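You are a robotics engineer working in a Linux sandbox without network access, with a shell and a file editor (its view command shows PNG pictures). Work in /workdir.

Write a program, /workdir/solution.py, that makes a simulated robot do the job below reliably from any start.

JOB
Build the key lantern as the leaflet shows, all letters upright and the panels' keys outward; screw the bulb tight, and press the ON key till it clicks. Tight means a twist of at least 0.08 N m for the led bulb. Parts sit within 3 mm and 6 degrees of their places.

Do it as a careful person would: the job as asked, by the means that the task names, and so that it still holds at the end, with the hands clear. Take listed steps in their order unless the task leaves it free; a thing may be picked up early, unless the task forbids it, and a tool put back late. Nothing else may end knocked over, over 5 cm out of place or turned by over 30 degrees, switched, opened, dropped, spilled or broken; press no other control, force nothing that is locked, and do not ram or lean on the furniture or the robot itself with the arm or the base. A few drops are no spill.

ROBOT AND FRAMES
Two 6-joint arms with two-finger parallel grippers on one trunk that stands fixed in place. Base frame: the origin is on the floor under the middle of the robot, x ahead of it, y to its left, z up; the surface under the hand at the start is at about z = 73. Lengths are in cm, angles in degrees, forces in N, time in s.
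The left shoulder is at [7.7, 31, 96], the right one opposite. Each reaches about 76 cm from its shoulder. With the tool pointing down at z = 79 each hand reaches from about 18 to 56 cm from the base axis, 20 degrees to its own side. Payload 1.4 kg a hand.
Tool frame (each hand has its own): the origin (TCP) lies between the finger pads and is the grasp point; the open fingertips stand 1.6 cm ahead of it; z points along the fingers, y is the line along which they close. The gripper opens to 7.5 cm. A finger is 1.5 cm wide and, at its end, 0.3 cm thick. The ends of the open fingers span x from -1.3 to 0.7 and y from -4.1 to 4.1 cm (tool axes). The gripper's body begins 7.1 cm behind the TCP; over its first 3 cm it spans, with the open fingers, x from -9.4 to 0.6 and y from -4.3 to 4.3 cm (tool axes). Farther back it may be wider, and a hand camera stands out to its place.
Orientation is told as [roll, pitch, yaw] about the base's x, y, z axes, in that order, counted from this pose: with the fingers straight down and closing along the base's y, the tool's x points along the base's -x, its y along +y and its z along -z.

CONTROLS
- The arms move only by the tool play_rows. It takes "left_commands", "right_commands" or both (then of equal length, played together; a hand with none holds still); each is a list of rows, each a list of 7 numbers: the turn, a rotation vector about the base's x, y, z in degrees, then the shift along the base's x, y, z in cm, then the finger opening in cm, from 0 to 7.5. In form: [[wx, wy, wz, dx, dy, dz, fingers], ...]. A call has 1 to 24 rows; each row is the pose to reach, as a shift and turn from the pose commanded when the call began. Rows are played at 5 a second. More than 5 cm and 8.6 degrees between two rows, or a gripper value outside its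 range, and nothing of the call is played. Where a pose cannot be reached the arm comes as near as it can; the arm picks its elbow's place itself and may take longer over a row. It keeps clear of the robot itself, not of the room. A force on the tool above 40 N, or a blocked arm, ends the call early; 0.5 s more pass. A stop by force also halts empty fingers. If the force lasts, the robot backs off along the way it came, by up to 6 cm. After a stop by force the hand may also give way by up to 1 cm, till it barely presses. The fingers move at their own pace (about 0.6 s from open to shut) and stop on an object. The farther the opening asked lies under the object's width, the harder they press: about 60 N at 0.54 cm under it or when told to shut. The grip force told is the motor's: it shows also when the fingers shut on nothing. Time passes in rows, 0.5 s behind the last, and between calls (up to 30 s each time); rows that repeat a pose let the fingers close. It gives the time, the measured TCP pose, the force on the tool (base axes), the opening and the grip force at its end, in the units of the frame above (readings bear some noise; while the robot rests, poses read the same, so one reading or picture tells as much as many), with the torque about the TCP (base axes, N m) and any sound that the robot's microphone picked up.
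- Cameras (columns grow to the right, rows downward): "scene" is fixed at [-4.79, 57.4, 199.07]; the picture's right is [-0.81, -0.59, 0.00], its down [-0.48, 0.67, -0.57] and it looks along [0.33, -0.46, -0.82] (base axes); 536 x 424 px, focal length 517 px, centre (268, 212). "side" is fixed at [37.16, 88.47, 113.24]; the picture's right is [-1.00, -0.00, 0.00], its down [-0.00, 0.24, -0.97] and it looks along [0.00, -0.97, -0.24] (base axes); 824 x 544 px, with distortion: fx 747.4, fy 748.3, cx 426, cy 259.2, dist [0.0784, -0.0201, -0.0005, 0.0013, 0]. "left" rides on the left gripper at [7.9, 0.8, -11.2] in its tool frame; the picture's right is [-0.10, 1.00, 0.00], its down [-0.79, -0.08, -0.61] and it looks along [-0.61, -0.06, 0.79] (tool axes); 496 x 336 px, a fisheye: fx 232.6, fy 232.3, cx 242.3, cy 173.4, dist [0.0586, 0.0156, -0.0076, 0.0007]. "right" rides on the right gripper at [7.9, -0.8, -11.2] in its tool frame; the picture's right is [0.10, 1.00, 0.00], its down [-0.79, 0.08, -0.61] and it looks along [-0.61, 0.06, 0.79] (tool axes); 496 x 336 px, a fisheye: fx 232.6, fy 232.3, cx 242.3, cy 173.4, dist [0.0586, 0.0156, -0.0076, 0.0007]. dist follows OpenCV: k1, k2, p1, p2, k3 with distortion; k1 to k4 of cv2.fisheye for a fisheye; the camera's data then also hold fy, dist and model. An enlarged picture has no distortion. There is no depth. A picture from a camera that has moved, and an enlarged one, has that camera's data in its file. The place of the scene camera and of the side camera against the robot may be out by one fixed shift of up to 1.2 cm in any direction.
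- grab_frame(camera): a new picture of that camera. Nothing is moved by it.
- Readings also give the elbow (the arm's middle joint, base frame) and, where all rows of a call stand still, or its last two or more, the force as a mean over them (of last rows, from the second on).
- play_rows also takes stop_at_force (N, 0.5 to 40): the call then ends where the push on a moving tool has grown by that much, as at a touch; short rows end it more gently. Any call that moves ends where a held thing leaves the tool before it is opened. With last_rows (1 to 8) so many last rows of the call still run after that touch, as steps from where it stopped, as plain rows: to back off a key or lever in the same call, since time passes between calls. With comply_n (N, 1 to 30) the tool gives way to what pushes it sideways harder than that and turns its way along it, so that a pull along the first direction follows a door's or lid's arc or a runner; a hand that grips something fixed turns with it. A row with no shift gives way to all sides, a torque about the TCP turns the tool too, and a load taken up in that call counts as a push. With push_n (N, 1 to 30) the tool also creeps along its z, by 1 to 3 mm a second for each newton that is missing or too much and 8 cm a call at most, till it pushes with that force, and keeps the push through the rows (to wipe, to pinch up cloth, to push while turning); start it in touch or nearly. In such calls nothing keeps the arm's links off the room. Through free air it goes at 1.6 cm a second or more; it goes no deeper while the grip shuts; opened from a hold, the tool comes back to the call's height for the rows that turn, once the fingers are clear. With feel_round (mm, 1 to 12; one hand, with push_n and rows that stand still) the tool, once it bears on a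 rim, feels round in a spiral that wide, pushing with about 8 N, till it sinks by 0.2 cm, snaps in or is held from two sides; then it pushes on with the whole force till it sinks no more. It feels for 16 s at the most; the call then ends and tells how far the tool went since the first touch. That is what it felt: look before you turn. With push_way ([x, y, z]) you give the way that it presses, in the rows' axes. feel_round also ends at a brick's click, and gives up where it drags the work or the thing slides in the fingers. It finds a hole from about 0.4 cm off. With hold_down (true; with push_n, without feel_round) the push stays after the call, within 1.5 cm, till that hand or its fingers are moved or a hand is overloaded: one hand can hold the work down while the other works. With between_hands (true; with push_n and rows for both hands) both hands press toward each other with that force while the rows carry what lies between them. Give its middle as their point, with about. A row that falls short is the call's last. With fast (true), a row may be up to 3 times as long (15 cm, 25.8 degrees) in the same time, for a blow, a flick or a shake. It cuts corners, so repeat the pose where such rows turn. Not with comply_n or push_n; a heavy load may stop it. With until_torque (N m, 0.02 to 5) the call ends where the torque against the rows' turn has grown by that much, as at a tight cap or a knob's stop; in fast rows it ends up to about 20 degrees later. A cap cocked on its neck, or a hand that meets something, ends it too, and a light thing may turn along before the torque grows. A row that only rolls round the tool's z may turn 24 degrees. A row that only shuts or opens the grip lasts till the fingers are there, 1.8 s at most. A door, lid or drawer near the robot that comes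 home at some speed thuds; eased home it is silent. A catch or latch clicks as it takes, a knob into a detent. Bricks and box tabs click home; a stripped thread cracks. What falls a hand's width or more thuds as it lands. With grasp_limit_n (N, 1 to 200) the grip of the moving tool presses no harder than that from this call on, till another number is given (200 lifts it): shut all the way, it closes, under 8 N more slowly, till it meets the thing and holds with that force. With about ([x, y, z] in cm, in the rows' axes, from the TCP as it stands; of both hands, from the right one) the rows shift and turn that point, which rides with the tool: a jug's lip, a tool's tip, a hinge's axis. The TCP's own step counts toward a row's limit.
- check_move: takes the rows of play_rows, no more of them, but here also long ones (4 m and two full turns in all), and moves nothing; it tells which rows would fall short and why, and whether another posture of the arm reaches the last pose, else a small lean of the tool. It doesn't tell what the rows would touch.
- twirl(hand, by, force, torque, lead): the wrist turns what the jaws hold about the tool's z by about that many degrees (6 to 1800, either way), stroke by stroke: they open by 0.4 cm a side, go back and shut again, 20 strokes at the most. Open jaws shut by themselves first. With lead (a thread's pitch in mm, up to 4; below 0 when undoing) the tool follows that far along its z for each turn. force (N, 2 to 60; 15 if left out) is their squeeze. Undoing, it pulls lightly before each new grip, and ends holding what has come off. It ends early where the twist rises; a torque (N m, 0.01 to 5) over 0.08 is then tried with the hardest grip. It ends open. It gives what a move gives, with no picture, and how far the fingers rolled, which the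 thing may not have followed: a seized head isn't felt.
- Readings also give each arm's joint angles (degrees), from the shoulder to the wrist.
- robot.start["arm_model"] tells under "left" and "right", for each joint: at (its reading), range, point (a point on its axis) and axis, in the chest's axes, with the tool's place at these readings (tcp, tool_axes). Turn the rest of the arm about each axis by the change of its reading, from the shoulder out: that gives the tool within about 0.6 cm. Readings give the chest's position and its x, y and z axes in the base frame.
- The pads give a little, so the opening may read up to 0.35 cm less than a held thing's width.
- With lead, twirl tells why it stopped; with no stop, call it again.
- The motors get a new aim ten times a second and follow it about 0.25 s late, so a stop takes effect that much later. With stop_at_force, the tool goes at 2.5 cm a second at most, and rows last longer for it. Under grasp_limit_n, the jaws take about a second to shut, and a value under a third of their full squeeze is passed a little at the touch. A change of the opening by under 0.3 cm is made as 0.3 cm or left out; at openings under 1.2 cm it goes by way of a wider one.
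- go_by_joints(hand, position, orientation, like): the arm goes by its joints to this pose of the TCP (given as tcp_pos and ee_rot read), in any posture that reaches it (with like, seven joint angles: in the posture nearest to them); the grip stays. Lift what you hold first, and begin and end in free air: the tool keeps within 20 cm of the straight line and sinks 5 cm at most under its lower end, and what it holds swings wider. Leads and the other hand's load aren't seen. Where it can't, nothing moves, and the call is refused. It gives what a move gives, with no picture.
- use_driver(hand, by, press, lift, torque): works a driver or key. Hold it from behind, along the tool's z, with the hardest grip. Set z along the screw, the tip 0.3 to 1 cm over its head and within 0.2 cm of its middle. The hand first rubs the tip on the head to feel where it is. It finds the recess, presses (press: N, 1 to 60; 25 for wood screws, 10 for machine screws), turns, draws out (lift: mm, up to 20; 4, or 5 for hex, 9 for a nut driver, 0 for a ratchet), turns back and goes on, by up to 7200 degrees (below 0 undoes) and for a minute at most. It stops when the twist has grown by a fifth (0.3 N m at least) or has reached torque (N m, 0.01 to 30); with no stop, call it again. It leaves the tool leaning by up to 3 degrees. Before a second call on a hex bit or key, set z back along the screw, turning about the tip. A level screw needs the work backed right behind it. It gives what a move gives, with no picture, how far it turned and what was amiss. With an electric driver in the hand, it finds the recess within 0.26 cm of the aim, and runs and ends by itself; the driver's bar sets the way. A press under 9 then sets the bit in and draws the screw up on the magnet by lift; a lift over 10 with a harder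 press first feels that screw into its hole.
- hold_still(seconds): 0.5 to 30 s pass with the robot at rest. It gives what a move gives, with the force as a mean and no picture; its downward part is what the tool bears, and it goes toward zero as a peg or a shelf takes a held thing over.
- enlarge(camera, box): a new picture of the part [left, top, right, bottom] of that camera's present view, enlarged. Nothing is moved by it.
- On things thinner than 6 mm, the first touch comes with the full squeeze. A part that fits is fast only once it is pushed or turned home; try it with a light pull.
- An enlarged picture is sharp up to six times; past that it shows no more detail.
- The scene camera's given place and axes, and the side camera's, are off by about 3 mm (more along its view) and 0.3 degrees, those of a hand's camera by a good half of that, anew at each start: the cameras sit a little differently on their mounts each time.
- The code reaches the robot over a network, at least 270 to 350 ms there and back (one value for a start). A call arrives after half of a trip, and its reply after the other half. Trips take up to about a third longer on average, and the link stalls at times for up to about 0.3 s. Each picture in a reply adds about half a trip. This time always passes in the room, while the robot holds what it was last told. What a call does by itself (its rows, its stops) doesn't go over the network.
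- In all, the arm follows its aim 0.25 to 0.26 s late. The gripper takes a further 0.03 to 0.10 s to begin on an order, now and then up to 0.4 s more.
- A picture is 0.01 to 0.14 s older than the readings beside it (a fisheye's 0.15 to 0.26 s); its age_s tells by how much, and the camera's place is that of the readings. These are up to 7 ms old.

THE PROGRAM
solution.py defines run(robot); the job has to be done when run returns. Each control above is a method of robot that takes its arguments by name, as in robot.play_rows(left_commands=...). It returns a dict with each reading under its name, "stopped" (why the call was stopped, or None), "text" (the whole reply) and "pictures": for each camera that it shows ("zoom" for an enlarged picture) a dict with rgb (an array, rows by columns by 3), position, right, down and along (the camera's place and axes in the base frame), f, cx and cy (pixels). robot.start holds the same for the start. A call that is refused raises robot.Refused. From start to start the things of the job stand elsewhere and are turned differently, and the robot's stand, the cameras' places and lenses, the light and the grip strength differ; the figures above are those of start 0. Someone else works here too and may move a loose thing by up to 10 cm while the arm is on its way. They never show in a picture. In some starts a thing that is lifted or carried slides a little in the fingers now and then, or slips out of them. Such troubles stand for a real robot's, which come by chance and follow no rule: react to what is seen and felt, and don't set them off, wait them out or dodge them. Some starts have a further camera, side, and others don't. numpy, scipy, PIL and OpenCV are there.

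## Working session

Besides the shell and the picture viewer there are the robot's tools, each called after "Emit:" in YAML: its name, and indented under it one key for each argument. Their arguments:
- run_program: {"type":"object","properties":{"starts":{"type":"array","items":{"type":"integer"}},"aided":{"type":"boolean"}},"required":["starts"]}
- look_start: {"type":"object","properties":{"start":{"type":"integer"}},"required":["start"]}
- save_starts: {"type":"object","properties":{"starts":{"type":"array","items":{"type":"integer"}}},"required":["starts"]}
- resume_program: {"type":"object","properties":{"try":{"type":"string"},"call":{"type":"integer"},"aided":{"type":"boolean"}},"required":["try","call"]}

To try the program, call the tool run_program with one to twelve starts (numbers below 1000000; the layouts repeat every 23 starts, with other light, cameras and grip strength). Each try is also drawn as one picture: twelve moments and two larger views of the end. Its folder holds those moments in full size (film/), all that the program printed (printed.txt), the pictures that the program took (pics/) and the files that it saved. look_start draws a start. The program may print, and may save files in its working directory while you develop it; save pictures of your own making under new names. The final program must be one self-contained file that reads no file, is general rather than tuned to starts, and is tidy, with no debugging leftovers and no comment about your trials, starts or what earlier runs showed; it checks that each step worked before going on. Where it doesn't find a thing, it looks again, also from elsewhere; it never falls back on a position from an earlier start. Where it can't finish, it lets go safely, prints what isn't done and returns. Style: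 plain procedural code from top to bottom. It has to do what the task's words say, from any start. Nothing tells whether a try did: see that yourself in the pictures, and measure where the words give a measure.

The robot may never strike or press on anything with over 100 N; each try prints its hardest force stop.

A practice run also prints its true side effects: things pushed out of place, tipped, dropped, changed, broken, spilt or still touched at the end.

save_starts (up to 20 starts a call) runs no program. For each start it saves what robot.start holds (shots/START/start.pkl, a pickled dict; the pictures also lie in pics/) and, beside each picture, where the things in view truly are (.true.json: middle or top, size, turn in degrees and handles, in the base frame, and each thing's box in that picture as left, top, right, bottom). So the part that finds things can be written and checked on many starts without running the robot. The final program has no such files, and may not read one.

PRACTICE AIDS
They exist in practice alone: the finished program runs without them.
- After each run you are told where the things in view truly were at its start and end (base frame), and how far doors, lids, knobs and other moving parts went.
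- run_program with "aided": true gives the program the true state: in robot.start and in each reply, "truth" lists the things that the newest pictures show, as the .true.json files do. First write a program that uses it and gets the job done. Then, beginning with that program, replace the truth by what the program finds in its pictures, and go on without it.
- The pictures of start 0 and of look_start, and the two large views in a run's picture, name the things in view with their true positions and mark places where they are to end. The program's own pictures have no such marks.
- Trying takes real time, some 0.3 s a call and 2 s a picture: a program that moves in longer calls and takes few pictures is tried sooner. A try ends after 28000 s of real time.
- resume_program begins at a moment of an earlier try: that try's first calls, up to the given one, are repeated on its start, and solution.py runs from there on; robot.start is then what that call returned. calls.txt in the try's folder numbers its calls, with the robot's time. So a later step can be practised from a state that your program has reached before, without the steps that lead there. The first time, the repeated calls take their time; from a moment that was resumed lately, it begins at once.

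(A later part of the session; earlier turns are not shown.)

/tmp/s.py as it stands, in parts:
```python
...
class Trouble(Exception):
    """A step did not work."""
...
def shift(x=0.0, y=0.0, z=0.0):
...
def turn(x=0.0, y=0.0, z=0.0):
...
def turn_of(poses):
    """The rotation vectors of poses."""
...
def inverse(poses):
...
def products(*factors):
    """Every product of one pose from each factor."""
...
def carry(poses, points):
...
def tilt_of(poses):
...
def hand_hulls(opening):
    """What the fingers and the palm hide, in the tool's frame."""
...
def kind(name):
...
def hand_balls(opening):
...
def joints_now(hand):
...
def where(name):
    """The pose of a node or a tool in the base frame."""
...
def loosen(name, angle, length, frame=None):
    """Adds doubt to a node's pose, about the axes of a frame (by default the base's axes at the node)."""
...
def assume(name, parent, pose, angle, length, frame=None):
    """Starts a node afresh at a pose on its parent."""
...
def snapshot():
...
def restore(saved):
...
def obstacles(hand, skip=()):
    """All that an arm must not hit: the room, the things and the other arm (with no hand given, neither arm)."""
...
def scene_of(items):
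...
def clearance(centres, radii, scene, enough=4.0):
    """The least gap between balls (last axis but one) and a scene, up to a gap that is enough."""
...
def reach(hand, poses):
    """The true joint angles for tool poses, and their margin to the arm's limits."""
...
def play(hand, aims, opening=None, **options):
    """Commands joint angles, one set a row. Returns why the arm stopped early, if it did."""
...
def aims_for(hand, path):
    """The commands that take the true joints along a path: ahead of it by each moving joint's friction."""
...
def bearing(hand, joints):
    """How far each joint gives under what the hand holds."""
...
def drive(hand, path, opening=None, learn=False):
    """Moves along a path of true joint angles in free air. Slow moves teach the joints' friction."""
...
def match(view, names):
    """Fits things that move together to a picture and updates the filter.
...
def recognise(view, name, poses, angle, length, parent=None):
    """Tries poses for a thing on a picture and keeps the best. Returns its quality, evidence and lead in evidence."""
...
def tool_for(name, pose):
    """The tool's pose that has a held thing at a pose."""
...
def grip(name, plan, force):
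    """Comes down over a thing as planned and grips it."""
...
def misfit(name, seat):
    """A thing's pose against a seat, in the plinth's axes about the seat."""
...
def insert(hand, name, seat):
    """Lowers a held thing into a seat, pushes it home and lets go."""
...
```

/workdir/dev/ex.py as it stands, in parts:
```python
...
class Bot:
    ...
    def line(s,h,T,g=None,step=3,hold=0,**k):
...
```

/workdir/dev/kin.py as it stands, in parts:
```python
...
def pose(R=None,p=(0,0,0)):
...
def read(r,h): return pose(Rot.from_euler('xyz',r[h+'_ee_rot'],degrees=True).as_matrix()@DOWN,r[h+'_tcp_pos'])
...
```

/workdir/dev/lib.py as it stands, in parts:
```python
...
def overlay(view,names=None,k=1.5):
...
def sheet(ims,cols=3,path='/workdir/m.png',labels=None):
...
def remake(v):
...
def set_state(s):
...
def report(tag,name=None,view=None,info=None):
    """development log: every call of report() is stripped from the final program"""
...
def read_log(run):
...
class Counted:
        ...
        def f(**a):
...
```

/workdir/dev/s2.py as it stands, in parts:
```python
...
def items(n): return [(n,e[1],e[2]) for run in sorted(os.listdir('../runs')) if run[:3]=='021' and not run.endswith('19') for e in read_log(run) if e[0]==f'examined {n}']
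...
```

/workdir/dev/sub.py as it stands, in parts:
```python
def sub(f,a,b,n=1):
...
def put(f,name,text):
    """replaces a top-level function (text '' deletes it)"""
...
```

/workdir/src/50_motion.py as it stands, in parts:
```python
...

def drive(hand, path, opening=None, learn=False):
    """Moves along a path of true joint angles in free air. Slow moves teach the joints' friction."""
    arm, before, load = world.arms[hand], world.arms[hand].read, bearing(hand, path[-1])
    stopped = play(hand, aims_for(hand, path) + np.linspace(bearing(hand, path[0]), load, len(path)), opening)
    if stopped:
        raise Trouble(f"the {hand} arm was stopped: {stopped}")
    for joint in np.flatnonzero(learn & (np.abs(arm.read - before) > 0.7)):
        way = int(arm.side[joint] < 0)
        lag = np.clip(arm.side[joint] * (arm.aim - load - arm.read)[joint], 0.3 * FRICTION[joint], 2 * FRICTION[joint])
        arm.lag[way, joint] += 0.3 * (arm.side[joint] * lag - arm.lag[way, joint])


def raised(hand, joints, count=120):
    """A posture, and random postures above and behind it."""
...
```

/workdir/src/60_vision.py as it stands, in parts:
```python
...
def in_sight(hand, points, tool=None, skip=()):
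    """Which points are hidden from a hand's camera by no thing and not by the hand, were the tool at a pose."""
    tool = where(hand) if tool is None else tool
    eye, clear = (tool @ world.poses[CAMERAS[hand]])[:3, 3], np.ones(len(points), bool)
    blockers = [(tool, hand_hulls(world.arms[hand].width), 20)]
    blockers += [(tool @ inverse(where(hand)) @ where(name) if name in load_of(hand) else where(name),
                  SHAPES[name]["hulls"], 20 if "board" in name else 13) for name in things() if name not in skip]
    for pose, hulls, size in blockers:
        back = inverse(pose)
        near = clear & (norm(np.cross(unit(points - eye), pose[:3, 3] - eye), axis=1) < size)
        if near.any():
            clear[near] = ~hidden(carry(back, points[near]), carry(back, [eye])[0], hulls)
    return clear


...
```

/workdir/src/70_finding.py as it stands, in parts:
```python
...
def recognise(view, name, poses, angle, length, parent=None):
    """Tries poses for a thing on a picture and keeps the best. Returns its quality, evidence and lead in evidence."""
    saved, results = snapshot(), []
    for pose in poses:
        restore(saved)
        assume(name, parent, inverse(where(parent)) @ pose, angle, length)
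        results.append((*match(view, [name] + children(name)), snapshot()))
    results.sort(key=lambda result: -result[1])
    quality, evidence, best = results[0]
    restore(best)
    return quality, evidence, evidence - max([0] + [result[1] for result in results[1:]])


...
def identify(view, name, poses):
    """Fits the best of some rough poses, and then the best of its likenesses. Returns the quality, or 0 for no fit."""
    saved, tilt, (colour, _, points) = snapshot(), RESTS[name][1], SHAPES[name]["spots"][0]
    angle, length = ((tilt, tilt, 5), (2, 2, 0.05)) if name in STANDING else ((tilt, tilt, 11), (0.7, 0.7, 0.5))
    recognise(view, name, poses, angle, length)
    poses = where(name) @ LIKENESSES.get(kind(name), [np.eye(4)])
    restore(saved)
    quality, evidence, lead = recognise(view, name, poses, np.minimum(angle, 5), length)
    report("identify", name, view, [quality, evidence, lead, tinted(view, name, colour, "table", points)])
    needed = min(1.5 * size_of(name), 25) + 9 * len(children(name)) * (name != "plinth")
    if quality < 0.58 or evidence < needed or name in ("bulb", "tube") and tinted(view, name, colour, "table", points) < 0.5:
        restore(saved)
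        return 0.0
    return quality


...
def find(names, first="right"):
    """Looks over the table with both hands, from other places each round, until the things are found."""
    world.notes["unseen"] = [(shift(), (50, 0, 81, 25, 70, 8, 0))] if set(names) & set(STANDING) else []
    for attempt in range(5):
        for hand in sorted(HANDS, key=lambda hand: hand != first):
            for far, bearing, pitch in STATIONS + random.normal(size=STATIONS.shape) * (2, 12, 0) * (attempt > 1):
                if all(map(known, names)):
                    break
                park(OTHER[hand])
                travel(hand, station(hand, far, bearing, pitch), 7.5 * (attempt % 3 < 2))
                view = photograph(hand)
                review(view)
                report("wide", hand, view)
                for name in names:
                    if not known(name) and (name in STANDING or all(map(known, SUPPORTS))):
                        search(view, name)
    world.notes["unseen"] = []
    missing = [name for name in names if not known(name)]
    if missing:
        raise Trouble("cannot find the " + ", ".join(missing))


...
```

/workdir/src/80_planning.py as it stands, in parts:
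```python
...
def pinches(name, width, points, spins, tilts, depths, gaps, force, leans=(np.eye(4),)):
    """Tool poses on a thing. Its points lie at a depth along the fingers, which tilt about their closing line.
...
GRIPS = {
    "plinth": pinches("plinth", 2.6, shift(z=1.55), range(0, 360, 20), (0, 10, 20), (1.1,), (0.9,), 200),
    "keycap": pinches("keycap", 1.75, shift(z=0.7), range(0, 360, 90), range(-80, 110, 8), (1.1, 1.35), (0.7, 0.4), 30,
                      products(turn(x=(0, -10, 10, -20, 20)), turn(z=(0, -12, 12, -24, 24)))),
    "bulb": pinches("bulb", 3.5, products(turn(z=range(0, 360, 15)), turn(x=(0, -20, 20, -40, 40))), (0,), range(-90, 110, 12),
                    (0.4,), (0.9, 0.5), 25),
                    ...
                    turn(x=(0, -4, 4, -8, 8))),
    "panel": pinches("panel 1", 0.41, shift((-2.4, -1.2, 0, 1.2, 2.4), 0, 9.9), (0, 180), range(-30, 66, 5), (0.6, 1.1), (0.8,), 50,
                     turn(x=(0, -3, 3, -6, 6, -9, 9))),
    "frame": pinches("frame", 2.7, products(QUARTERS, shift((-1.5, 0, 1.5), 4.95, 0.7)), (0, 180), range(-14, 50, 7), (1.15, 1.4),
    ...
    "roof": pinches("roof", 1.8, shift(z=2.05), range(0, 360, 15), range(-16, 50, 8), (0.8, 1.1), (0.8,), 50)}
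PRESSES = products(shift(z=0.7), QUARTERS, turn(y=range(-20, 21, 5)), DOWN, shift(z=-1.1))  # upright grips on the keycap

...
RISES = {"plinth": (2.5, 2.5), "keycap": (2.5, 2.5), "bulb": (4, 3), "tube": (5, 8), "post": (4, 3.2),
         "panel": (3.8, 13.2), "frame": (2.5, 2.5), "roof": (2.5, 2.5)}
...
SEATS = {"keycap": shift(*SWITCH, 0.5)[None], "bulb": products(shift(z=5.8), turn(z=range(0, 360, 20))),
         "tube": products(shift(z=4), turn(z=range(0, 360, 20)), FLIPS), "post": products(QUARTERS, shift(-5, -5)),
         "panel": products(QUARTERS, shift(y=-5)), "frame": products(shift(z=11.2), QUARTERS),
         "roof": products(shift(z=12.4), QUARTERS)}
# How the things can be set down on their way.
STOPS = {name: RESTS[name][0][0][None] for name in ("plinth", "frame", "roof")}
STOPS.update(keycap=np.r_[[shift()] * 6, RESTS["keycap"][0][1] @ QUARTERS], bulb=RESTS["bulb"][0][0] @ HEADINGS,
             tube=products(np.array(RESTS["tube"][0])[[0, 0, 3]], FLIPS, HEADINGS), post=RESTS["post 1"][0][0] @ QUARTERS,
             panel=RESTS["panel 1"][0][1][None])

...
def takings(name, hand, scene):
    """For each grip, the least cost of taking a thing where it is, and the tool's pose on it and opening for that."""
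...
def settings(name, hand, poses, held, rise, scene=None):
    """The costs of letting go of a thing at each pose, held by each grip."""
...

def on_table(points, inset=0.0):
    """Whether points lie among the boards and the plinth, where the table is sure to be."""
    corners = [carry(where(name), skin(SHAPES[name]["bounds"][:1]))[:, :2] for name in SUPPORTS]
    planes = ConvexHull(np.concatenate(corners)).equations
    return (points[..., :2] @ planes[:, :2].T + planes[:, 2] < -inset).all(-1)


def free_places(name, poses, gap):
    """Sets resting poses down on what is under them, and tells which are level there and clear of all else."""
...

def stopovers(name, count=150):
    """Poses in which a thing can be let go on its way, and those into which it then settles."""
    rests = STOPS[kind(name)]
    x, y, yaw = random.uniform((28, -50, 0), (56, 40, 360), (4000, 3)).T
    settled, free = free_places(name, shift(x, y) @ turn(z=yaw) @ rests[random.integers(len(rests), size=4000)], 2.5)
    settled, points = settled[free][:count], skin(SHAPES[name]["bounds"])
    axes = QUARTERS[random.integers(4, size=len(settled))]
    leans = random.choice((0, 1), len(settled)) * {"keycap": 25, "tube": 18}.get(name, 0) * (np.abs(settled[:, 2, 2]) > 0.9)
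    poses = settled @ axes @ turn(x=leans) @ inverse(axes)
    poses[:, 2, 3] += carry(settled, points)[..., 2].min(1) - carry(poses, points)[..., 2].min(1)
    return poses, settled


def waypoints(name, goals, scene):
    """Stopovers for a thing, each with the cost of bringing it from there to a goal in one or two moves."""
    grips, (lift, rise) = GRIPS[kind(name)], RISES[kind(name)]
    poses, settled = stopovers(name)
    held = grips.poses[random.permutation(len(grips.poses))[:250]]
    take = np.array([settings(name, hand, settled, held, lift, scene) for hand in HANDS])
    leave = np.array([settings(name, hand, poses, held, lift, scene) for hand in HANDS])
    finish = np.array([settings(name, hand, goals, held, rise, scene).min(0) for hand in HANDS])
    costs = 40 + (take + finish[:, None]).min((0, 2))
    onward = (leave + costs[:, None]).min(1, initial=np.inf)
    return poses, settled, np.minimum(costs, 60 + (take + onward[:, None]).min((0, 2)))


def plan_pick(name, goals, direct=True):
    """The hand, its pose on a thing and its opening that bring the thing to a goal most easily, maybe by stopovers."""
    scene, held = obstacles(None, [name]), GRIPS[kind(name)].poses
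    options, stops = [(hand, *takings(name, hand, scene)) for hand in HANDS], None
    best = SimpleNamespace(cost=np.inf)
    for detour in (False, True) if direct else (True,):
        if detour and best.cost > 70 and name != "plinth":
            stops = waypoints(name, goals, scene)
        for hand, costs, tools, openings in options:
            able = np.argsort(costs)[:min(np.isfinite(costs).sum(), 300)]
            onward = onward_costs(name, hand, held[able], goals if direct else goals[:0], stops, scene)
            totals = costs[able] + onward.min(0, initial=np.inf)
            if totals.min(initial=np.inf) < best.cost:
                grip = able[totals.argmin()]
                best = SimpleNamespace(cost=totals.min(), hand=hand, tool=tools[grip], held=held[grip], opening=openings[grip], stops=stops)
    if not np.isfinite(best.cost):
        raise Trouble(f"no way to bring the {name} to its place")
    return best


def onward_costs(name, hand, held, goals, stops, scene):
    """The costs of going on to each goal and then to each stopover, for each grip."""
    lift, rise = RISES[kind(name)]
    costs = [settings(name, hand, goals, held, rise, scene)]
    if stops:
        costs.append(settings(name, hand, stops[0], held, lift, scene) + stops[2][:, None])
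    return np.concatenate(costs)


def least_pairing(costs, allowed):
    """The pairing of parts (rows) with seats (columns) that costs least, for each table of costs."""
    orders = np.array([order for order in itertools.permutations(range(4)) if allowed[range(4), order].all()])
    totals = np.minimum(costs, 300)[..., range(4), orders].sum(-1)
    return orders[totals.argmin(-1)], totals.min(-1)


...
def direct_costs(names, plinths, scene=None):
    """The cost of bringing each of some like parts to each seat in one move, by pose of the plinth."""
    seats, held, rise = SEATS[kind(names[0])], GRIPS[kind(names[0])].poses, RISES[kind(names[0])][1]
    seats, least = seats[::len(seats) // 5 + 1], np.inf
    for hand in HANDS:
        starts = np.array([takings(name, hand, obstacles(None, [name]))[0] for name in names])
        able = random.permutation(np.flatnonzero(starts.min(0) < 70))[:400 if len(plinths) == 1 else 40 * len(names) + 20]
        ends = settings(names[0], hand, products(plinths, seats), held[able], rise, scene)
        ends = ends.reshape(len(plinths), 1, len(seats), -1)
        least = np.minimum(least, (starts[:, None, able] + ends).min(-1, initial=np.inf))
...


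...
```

View /workdir/m.png

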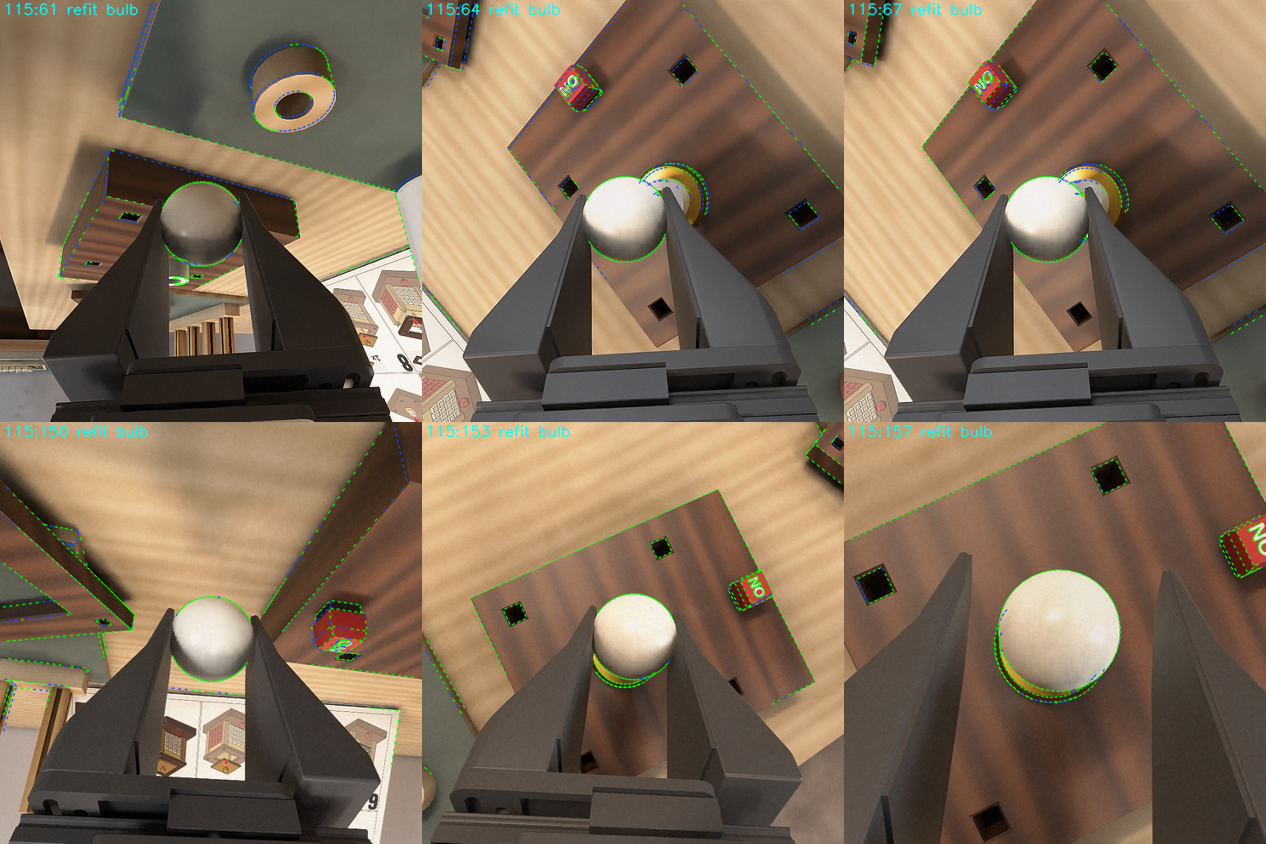

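```bash
cd /workdir/dev; cat > r4.py <<'E'
from lib import *
import lib,collections,glob
lib.report=lambda *a:None
Q=collections.defaultdict(list)
for d in sorted(glob.glob('/workdir/runs/032_*')):
    L=read_log(d.split('/')[-1]); s=d.split('start')[1]
    for i,e in enumerate(L):
        if e[0].startswith('refit'):
            n=e[0][6:]
            if e[2][0][1].get(n) in HANDS:
                Q[kind(n)].append((e[3][0],e[3][1],max(e[3][2:]),s,i))
                prev=L[i-1][2][0]
                if prev[1].get(n)==e[2][0][1][n]:
                    h=e[2][0][0][n]@inverse(prev[0][n]); a=norm(turn_of(h)); m=norm(h[:3,3])
                    if a>4 or m>.35: print(s,i,n,'moved',turn_of(h).round(0),h[:3,3].round(2),np.array(e[3]))
for k,v in Q.items():
    q=np.array([x[0] for x in v]); print(k,len(q),np.percentile(q,[2,10,50,90]).round(2),'ev',np.percentile([x[2] for x in v],[2,10,50,90]).round(0),[(x[3],x[4],round(x[0],2)) for x in v if x[0]<.62][:8])
E
python3 r4.py
```

```text
117 61 keycap moved [-3. -4.  5.] [-0.39 -0.09  0.31] [ 0.86 12.    0.54  2.    4.41]
117 70 keycap moved [-0.  4.  0.] [-0.34  0.    0.27] [0.85 4.   4.44 5.84 5.76]
122 46 keycap moved [-0. -2.  0.] [ 0.22 -0.01 -0.43] [ 0.76  4.    3.    3.96 -0.65]
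122 49 keycap moved [-0.  1.  0.] [-0.25 -0.    0.52] [ 0.83  4.    3.12  4.5  -4.78]
122 185 panel 1 moved [-0. -8.  5.] [-0.75 -0.1  -0.85] [ 0.8  12.    1.71  5.87  8.68]
124 113 bulb moved [-0. -1.  0.] [-0.21  0.02  0.53] [0.83 4.   0.46 2.6  2.47]
125 43 plinth moved [-2. -2. -8.] [-0.01 -0.04 -0.01] [  0.51  12.   -16.17  -0.34   4.89]
plinth 20 [0.57 0.72 0.81 0.85] ev [13. 32. 36. 42.] [('125', 43, np.float64(0.51))]
keycap 43 [0.66 0.76 0.8  0.86] ev [3. 4. 6. 7.] [('117', 59, np.float64(0.47))]
bulb 68 [0.7  0.79 0.85 0.91] ev [3. 3. 4. 5.] []
tube 27 [0.81 0.88 0.96 0.99] ev [ 8.  8. 13. 16.] []
post 113 [0.77 0.81 0.87 0.91] ev [15. 19. 37. 43.] []
panel 90 [0.75 0.81 0.87 0.94] ev [ 9. 10. 23. 36.] []
frame 3 [0.75 0.75 0.75 0.81] ev [24. 24. 24. 29.] []
roof 4 [0.73 0.75 0.82 0.83] ev [22. 23. 28. 29.] []
```

```bash
cd /workdir/dev; cat > r5.py <<'E'
from lib import *
import lib,collections,glob
lib.report=lambda *a:None
def swings(s,i,L,ims=None):
    e=L[i]; n=e[0][6:]; set_state(L[i-1][2]); 
    for h in HANDS: world.arms[h]=SimpleNamespace(**e[2][1][h])
    hand=world.parents[n]; v=remake(e[1]); saved=snapshot(); out=[]; best=(-99,None); t=time.process_time()
    for a in (0,-15,15,-30,30,-45,45):
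        restore(saved); world.poses[n]=shift(z=.7)@turn(y=a)@shift(z=-.7)@world.poses[n]
        loosen(n,(1,7,1.5),(.5,.05,.5),where(hand)); q,ev=match(v,[n]); d=world.poses[n]@inverse(saved[0][n])
        out.append('%.2f/%.0f(%.0f)'%(q,ev,turn_of(d)[1]))
        if ev>best[0]: best=(ev,snapshot())
    restore(best[1]); print(s,i,n,np.array(e[3]),*out,'%.1fs'%(time.process_time()-t))
    if ims is not None: ims.append(overlay(v,k=.85))
ims=[]
L=read_log('032_start122')
for i in (183,185,186): swings(122,i,L,ims)
for s in (116,125):
    L=read_log(f'032_start{s}')
    for i,e in enumerate(L):
        if e[0].startswith('refit pa') and e[2][0][1].get(e[0][6:]) in HANDS and L[i-1][2][0][1].get(e[0][6:]) in HANDS and i%3==0: swings(s,i,L)
sheet(ims)
E
python3 r5.py
```

```text
122 183 panel 1 [ 0.73  1.   13.63 12.87  2.97] 0.66/15(1) 0.48/2(2) 0.71/21(1) 0.52/4(-22) 0.52/5(14) 0.49/2(-54) 0.46/1(30) 0.5s
122 185 panel 1 [ 0.8  12.    1.71  5.87  8.68] 0.81/8(-9) 0.67/3(-25) 0.59/9(10) 0.65/3(-30) 0.60/10(10) 0.60/2(-41) 0.52/5(17) 0.6s
122 186 panel 1 [ 0.83  1.   10.65  8.85  9.75] 0.87/11(-0) 0.78/5(-8) 0.83/9(0) 0.60/2(-26) 0.79/10(1) 0.57/1(-40) 0.52/4(28) 0.6s
116 180 panel 1 [ 0.72  1.   13.39 12.67 11.57] 0.71/13(-0) 0.47/0(-8) 0.58/7(0) 0.66/3(-33) 0.53/4(6) 0.66/3(-35) 0.30/-8(17) 0.6s
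116 198 panel 2 [ 0.88  1.   34.66 32.53 31.46] 0.88/35(-0) 0.89/35(-0) 0.88/36(0) 0.51/5(-20) 0.60/12(8) 0.57/12(-46) 0.28/-13(32) 0.8s
116 228 panel 3 [ 0.95  1.   34.84 32.85 31.95] 0.95/36(0) 0.95/36(0) 0.85/28(1) 0.49/3(-12) 0.56/8(12) 0.45/-0(-48) 0.41/-2(30) 0.8s
116 231 panel 3 [ 0.95  1.   35.39 33.36 32.16] 0.95/35(0) 0.93/35(0) 0.87/30(1) 0.45/-0(-11) 0.57/8(12) 0.48/2(-47) 0.40/-3(23) 0.9s
116 261 panel 4 [ 0.83  1.   21.26 19.9  19.  ] 0.83/21(1) 0.81/21(1) 0.57/7(8) 0.47/2(-39) 0.39/-4(20) 0.41/-3(-56) 0.39/-4(40) 0.9s
116 264 panel 4 [ 0.85  1.   22.59 21.12 20.16] 0.84/22(1) 0.80/19(2) 0.61/10(9) 0.61/9(-4) 0.52/4(20) 0.40/-4(-51) 0.35/-6(37) 1.0s
116 267 panel 4 [ 0.83  1.   21.61 20.36 19.61] 0.84/22(0) 0.88/24(-1) 0.61/10(6) 0.44/-1(-38) 0.47/1(23) 0.45/-0(-47) 0.38/-4(40) 0.9s
116 270 panel 4 [ 0.8   1.   19.34 18.53 17.71] 0.80/20(-0) 0.80/20(-0) 0.58/8(9) 0.46/1(-37) 0.51/4(22) 0.46/1(-43) 0.33/-8(36) 0.9s
125 192 panel 1 [ 0.88  1.   30.43 28.73 27.7 ] 0.89/31(0) 0.88/30(0) 0.87/30(0) 0.60/10(-6) 0.53/5(10) 0.55/5(-50) 0.34/-7(42) 0.8s
125 210 panel 2 [ 0.94  1.   31.43 29.61 28.5 ] 0.94/31(-0) 0.94/32(-0) 0.93/31(-0) 0.46/0(-24) 0.64/13(7) 0.36/-4(-34) 0.38/-5(26) 0.8s
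125 240 panel 3 [ 0.91  1.   39.67 37.47 36.14] 0.91/40(0) 0.91/41(-0) 0.91/41(0) 0.48/3(-19) 0.55/10(15) 0.61/16(-44) 0.42/-2(30) 0.9s
```

View /workdir/m.png

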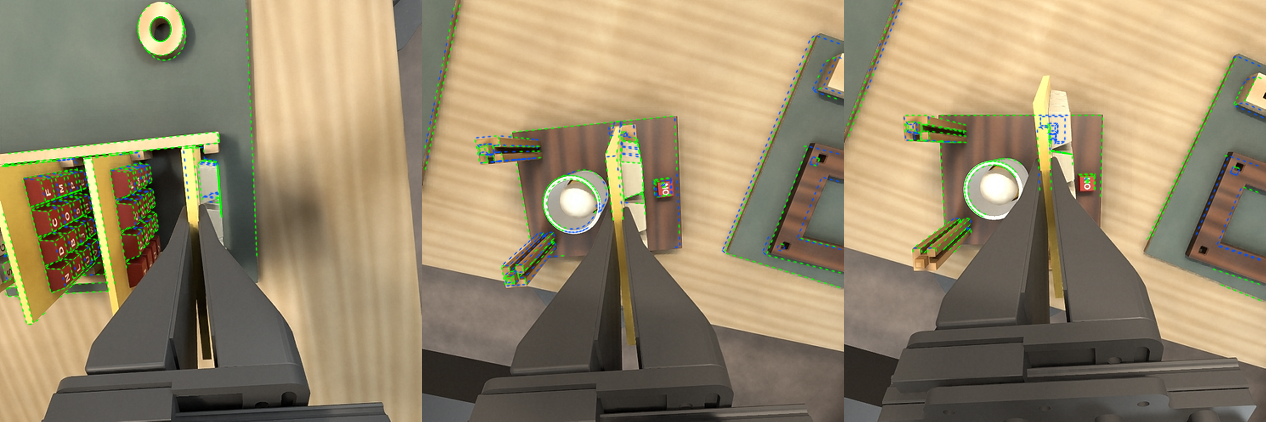

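```bash
cd /workdir/dev; cat > r6.py <<'E'
from lib import *
import lib,collections,glob
lib.report=lambda *a:None
R=collections.defaultdict(list)
for d in sorted(glob.glob('/workdir/runs/032_*')):
    L=read_log(d.split('/')[-1]); s=d.split('start')[1]
    for i,e in enumerate(L):
        if e[0].startswith('hover'):
            n=e[0][6:]; set_state(e[2]); hand=world.parents[n]; seats=SEATS[kind(n)]
            seat=min(seats,key=lambda t:norm(turn_of(misfit(n,t)))+norm(misfit(n,t)[:2,3]))
            goal=reach(hand,tool_for(n,where('plinth')@shift(z=FITS[kind(n)][0]+.45)@seat))[0]; a=world.arms[hand]
            r=joints_now(hand)-goal; R[kind(n)].append(np.r_[r,e[3][:2]])
            if norm(e[3][:2])>.27 and s!='122': print(s,i,n,hand,np.array(e[3][:3]),'res',r,'side',a.side.astype(int),'aim-read',a.aim-a.read)
for k,v in R.items(): v=np.array(v); print(k,len(v),'mean',v.mean(0),'sd',v.std(0))
E
python3 r6.py
```

```text
116 182 panel 1 left [-0.18  0.29 12.48] res [ 0.11 -0.13  0.9  -0.2   0.05 -0.12] side [-1  1 -1  1  1  1] aim-read [-0.11  1.51 -1.96  0.89  0.22  0.16]
116 199 panel 2 left [-0.04  0.28 12.61] res [ 0.24 -0.41  1.17 -0.41  0.79  0.1 ] side [-1  1 -1  1 -1 -1] aim-read [-0.73  1.6  -2.3   0.94 -1.55 -0.07]
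116 249 panel 4 left [-0.4   0.36 12.37] res [ 0.16  1.57 -2.18  2.62 -0.37  0.38] side [-1 -1  1 -1  1 -1] aim-read [-0.28 -3.09  3.45 -4.12  1.27 -1.26]
116 262 panel 4 left [-0.24  0.51 12.24] res [ 0.14  1.17 -1.06  1.85  0.06  0.22] side [-1 -1  1 -1 -1 -1] aim-read [-0.26 -2.69  2.48 -3.56  0.18 -1.1 ]
123 94 bulb right [0.25 0.19 1.57] res [-0.04 -0.77 -0.1   0.02 -0.09  0.16] side [-1 -1  1  1 -1  1] aim-read [ 0.03 -1.04 -0.06  0.59  0.13  0.54]
125 228 panel 3 left [ 0.31 -0.22 13.37] res [ 0.04 -0.16 -0.8   0.06  0.11 -0.03] side [-1  1 -1 -1 -1  1] aim-read [-0.34 -0.31 -0.46 -0.23 -0.18 -0.07]
125 275 frame right [-0.21 -0.19  1.48] res [-0.03 -0.21  0.67 -0.11  0.02 -0.12] side [ 1  1 -1 -1 -1  1] aim-read [ 0.05  0.91 -2.04  0.41 -0.72  0.8 ]
keycap 10 mean [ 0.03  0.11 -0.04  0.04 -0.01 -0.04 -0.04  0.02] sd [0.08 0.17 0.16 0.19 0.11 0.12 0.07 0.07]
bulb 15 mean [-0.05 -0.05 -0.06  0.07 -0.02 -0.03  0.05  0.03] sd [0.07 0.21 0.13 0.25 0.15 0.12 0.09 0.07]
tube 8 mean [ 0.03 -0.04  0.08 -0.09  0.07  0.03 -0.   -0.  ] sd [0.1  0.14 0.21 0.24 0.14 0.18 0.06 0.06]
post 34 mean [ 0.03 -0.05  0.06 -0.02  0.03 -0.06  0.01  0.01] sd [0.12 0.14 0.28 0.25 0.17 0.17 0.11 0.12]
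panel 22 mean [ 0.02  0.13 -0.02  0.21  0.09  0.02 -0.01  0.12] sd [0.12 0.43 0.66 0.69 0.28 0.13 0.15 0.16]
frame 1 mean [-0.03 -0.21  0.67 -0.11  0.02 -0.12 -0.21 -0.19] sd [0. 0. 0. 0. 0. 0. 0. 0.]
roof 1 mean [-0.08 -0.07  0.33 -0.27 -0.19 -0.24 -0.01 -0.03] sd [0. 0. 0. 0. 0. 0. 0. 0.]
```

```bash
cd /workdir/dev; cat > r7.py <<'E'
from lib import *
import glob
for s in (115,116,123,124,125):
    L=read_log(f'032_start{s}'); i0=[k for k,e in enumerate(L) if e[0].startswith('DONE post 4')][0]
    out=[]
    for e in L[i0:]:
        if e[0].startswith('hover pa') and e[5]:
            out.append(' '.join('%.1f'%t['tilt'] for t in e[5] if 'corner' in t['name']) if isinstance(e[5],list) else str(type(e[5])))
    print(s,out)
e=[e for e in L if e[5]][-1]; print(str(e[5])[:900])
E
python3 r7.py
```

```text
115 ['0.0 0.0 0.0 0.0', '0.0 0.0 0.0 0.0']
116 ['0.0 0.0 0.0 0.0', '0.0 0.0 0.0 0.0', '0.0 0.0 0.0 0.0', '0.0 0.0 0.0 0.0', '0.0 0.0 0.0 0.0', '0.0 0.0 0.0 0.0']
123 ['0.0 0.0 0.0 0.0', '0.0 0.0 0.0 0.0']
124 ['0.0 0.0 0.0 0.0']
125 ['0.0 0.0 0.0 0.0', '0.0 0.0 0.0 0.0', '0.0 0.0 0.0 0.0', '0.0 0.0 0.0 0.0', '0.0 0.0 0.0 0.0']
[{'name': 'lantern plinth', 'centre': [36.6, -2.6, 75.7], 'size': [14.0, 17.2, 5.4], 'yaw': -1.0, 'tilt': 0, 'foot_top_z': [73.0, 78.4]}, {'name': 'frosted tube', 'centre': [36.6, -1.0, 80.2], 'size': [5.0, 5.0, 8.0], 'yaw': -130.0, 'tilt': 0, 'foot_top_z': [76.2, 84.2]}, {'name': 'corner post', 'centre': [41.6, -6.1, 81.4], 'size': [1.8, 1.8, 14.3], 'yaw': 91.0, 'tilt': 0, 'foot_top_z': [74.2, 88.5]}, {'name': 'corner post', 'centre': [31.5, -6.0, 81.3], 'size': [1.8, 1.8, 14.3], 'yaw': -1.0, 'tilt': 0, 'foot_top_z': [74.2, 88.5]}, {'name': 'corner post', 'centre': [41.7, 3.9, 81.4], 'size': [1.8, 1.8, 14.3], 'yaw': 180.0, 'tilt': 0, 'foot_top_z':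 [74.2, 88.5]}, {'name': 'corner post', 'centre': [31.6, 4.0, 81.3], 'size': [1.8, 1.8, 14.3], 'yaw': -90.0, 'tilt': 0, 'foot_top_z': [74.2, 88.5]}, {'name': 'cream key panel', 'centre': [36.5, -6.5, 81.7], 'size': [9.1, 1.4, 11.0], 'yaw': -1.0
```

```bash
cd /workdir/dev; cat sub.py; cp -r ../src /tmp/src_032; cat > /tmp/ed1.py <<'E'
import sys; sys.path.insert(0,'/workdir/dev')
from sub import *
put('50','drive','''def drive(hand, path, opening=None, learn=False):
    """Moves along a path of true joint angles in free air. Slow moves teach the joints' friction."""
    arm, asked = world.arms[hand], np.abs(path[-1] - joints_now(hand))
    loads = np.linspace(bearing(hand, path[0]), bearing(hand, path[-1]), len(path))
    stopped = play(hand, aims_for(hand, path) + loads, opening)
    if stopped:
        raise Trouble(f"the {hand} arm was stopped: {stopped}")
    short = arm.side * (path[-1] - joints_now(hand))
    for joint in np.flatnonzero(learn & (asked > 0.3)):
        side, way = arm.side[joint], int(arm.side[joint] < 0)
        lag = side * arm.lag[way, joint] + 0.8 * short[joint] - 0.5 * np.clip(short[joint], -0.35, 0.35)
        arm.lag[way, joint] = side * np.clip(lag, 0.3 * FRICTION[joint], 3 * FRICTION[joint])
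''')
sub('60','''    """Which points are hidden from a hand's camera by no thing and not by the hand, were the tool at a pose."""''',
'''    """Which points are hidden from a hand's camera by no thing and no hand, were the tool at a pose."""''')
sub('60','''    blockers = [(tool, hand_hulls(world.arms[hand].width), 20)]
''','''    blockers = [(tool if each == hand else where(each), hand_hulls(world.arms[each].width), 20) for each in HANDS]
''')
sub('70','''        assume(name, parent, inverse(where(parent)) @ pose, angle, length)
''','''        assume(name, parent, inverse(where(parent)) @ pose, angle, length, where(parent) if parent in HANDS else None)
''')
sub('70','quality, evidence, lead = recognise(view, name, poses, np.minimum(angle, 5), length)','quality, evidence, _ = recognise(view, name, poses, np.minimum(angle, 5), length)')
sub('70','[quality, evidence, lead, tinted','[quality, evidence, tinted')
sub('70','for attempt in range(5):\n        for hand in sorted','for attempt in range(4):\n        for hand in sorted')

# planning
put('80','pinches','''def pinches(name, width, points, spins, tilts, depths, gaps, force, leans=(np.eye(4),), beside=()):
    """Tool poses on a thing. Its points lie at a depth along the fingers, which tilt about their closing line.

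    A hand may also come leaning against such a pose, and the thing then turns into line as it is taken.
    """
    poses = products(points, turn(z=spins), turn(y=-np.asarray(tilts)), DOWN, shift(z=-np.asarray(depths)))
    costs = np.resize(8 * (np.asarray(depths) - depths[0]), len(poses))
    balls, own = hand_balls(width + 0.3), scene_of([(shift(), item) for item in (*SHAPES[name]["bounds"], *beside)])
    free = clearance(carry(poses, balls[:, :3]), balls[:, 3], own) > (-1 if name == "bulb" else 0.1)
    return SimpleNamespace(width=width, force=force, poses=poses[free], costs=costs[free], gaps=gaps, leans=np.array(leans))
''')
sub('80','''shift((-2.4, -1.2, 0, 1.2, 2.4), 0, 9.9), (0, 180), range(-30, 66, 5), (0.6, 1.1), (0.8,), 50,
                     turn(x=(0, -3, 3, -6, 6, -9, 9))),''','''shift((-2, -1, 0, 1, 2), 0, 9.9), (0, 180), range(-10, 66, 5), (0.6,), (0.8,), 50,
                     turn(x=(0, -3, 3, -6, 6, -9, 9)), [(x, 0, 6, 0.9, 0.9, 6.2, 0) for x in (-5, 5)]),''')
sub('80','''PRESSES = products(''','''GRIPS["panel"].costs += (3 * np.abs(carry(GRIPS["panel"].poses, [(0, 0, 0.6)])[:, 0, 0])
                         + 0.015 * (tilt_of(GRIPS["panel"].poses @ DOWN) - 30) ** 2)
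PRESSES = products(''')
sub('80','''STOPS = {name: RESTS[name][0][0][None] for name in ("plinth", "frame", "roof")}''','''STOPS = {name: RESTS[name][0][0][None] for name in ("frame", "roof")}''')
sub('80','panel=RESTS["panel 1"][0][1][None])','panel=shift()[None])')
sub('80','''def on_table(''','''def regrips(name, hand, goals, scene):
    """The costs of changing a panel's grip and then setting it at each goal, by the side of the hand and the new grip."""
    grips = GRIPS["panel"]
    costs = 12 + grips.costs + settings(name, hand, goals, grips.poses, RISES["panel"][1], scene)
    return np.array([np.where(side * grips.poses[:, 1, 1] > 0, costs, np.inf) for side in (-1, 1)])


def finishings(name, hand, goals, held, scene=None):
    """The costs of bringing a thing into each goal, held by each grip."""
    costs = settings(name, hand, goals, held, RISES[kind(name)][1], scene)
    if name in PANELS:
        costs = np.minimum(costs, regrips(name, hand, goals, scene).min(-1)[1 * (held[:, 1, 1] > 0)].T)
    return costs


def on_table(''')
sub('80','def stopovers(name, count=150):','def stopovers(name, count=700):')
sub('80','''    x, y, yaw = random.uniform((28, -50, 0), (56, 40, 360), (4000, 3)).T
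    settled, free = free_places(name, shift(x, y) @ turn(z=yaw) @ rests[random.integers(len(rests), size=4000)], 2.5)
''','''    x, y, yaw = random.uniform((26, -55, 0), (58, 40, 360), (8000, 3)).T
    settled, free = free_places(name, shift(x, y) @ turn(z=yaw) @ rests[random.integers(len(rests), size=8000)], 2.5)
''')
put('80','waypoints','''def detours(name, goals, scene, starts):
    """Stopovers for a thing, and for each start (a hand, grips and their costs) the costs of going to a goal by them."""
    grips, (lift, rise) = GRIPS[kind(name)], RISES[kind(name)]
    poses, settled = stopovers(name)
    entries = [settings(name, hand, poses, held, lift, scene) + costs for hand, held, costs in starts]
    easiest = np.concatenate(entries, 1).min(1, initial=np.inf) + random.uniform(0, 50, len(poses))
    some = np.union1d(np.argsort(easiest)[:130], np.arange(len(poses))[:60])
    poses, settled, held = poses[some], settled[some], grips.poses[random.permutation(len(grips.poses))[:250]]
    take = np.array([settings(name, hand, settled, held, lift, scene) for hand in HANDS])
    leave = np.array([settings(name, hand, poses, held, lift, scene) for hand in HANDS])
    finish = np.array([settings(name, hand, goals, held, rise, scene).min(0) for hand in HANDS])
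    single = 40 + (take + finish[:, None]).min((0, 2))
    double = 60 + (take + (leave + single[:, None]).min(1, initial=np.inf)[:, None]).min((0, 2))
    onward = np.min([single, double, 200 + np.sort(np.minimum(take, 100))[..., :25].mean((0, 2))], 0)
    return poses, settled, [entry[some] + onward[:, None] for entry in entries]
''')
put('80','plan_pick','''def plan_pick(name, goals, direct=True):
    """The hand, its pose on a thing and its opening that bring the thing to a goal most easily, maybe by stopovers."""
    scene, held = obstacles(None, [name]), GRIPS[kind(name)].poses
    costs, tools, openings = map(np.array, zip(*[takings(name, hand, scene) for hand in HANDS]))
    totals = np.full(costs.shape, np.inf)
    for side, hand in enumerate(HANDS * direct):
        some = np.argsort(costs[side] + finishings(name, hand, goals, held).min(0))[:200]
        totals[side, some] = costs[side, some] + finishings(name, hand, goals, held[some], scene).min(0)
    if totals.min() > 70 and name not in ("plinth", *PANELS):
        able = np.argsort(costs + random.uniform(0, 40, costs.shape))[:, :60]
        starts = [(hand, held[able[side]], costs[side, able[side]]) for side, hand in enumerate(HANDS)]
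        for side, table in enumerate(detours(name, goals, scene, starts)[2]):
            totals[side, able[side]] = np.minimum(totals[side, able[side]], table.min(0, initial=np.inf))
    if not np.isfinite(totals.min()):
        raise Trouble(f"no way to bring the {name} to its place")
    side, best = np.unravel_index(totals.argmin(), totals.shape)
    report("plan", name, None, (HANDS[side], round(totals.min()), round(costs[side, best]), round(tilt_of(where(name) @ tools[side, best] @ DOWN))))
    return SimpleNamespace(hand=HANDS[side], tool=tools[side, best], held=held[best], opening=openings[side, best])
''')
s=open('/workdir/src/80_planning.py').read()
a=s.index('def onward_costs'); b=s.index('def least_pairing'); open('/workdir/src/80_planning.py','w').write(s[:a]+s[b:])
sub('80','''    seats, held, rise = SEATS[kind(names[0])], GRIPS[kind(names[0])].poses, RISES[kind(names[0])][1]
''','''    seats, held = SEATS[kind(names[0])], GRIPS[kind(names[0])].poses
''')
sub('80','''        ends = settings(names[0], hand, products(plinths, seats), held[able], rise, scene)
''','''        ends = finishings(names[0], hand, products(plinths, seats), held[able], scene)
''')
E
python3 /tmp/ed1.py; cat p3.py | head -30
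```

```text
def sub(f,a,b,n=1):
    import glob
    f=glob.glob('/workdir/src/'+f+'*')[0] if f[0].isdigit() else f
    s=open(f).read(); assert a in s,(f,a); open(f,'w').write(s.replace(a,b) if n==0 else s.replace(a,b,n))
def put(f,name,text):
    """replaces a top-level function (text '' deletes it)"""
    import glob,re
    f=glob.glob('/workdir/src/'+f+'*')[0]; s=open(f).read(); i=s.index('def '+name+'('); m=re.search(r'\n\n\n(?=\S)',s[i:]); j=i+m.end() if m else len(s)
    open(f,'w').write((s[:i]+(text.strip('\n')+'\n\n\n' if text else '')+s[j:]).rstrip('\n')+'\n')
from p1 import *
def why(n,G=None):
    G=G or GRIPS[kind(n)]; out=[]
    for h in HANDS:
        T=where(n)@G.poses; q,m=reach(h,T); q2,m2=reach(h,shift(z=RISES[kind(n)][0])@T); ok=(np.minimum(m,m2)>2)&(np.abs(T[:,2,1])<.4)
        if not ok.any(): out.append('%s unreachable %.0f'%(h,np.minimum(m,m2)[np.abs(T[:,2,1])<.4].max())); continue
        names=['room']+[x for x in things() if x!=n]; R=[]
        for o in names:
            sc=scene_of(ROOM if o=='room' else [(where(o),b) for b in SHAPES[o]['bounds']]); r=np.zeros(ok.sum())
            for op in np.unique(G.openings[ok]):
                k=G.openings[ok]==op; c,rad=arm_balls(h,q[ok][k],op); r[k]=clearance(c,rad*1.12,sc)
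            R.append(r)
        R=np.array(R); b=R.min(0).argmax(); out.append('%s n=%d best %.2f by %s tilt %.0f'%(h,ok.sum(),R.min(0)[b],names[R[:,b].argmin()],tilt_of(T[ok][b]@DOWN)))
    return out
if __name__=='__main__':
  for n,ss in (('keycap',(2,3,7,10,13,14,17,19)),('bulb',(4,7,11,12,13,19,20,22)),('tube',(5,6,15)),('panel 4',(1,6,10,11,22))):
    for s in ss:
        offline(s); print(n,s,why(n))
```

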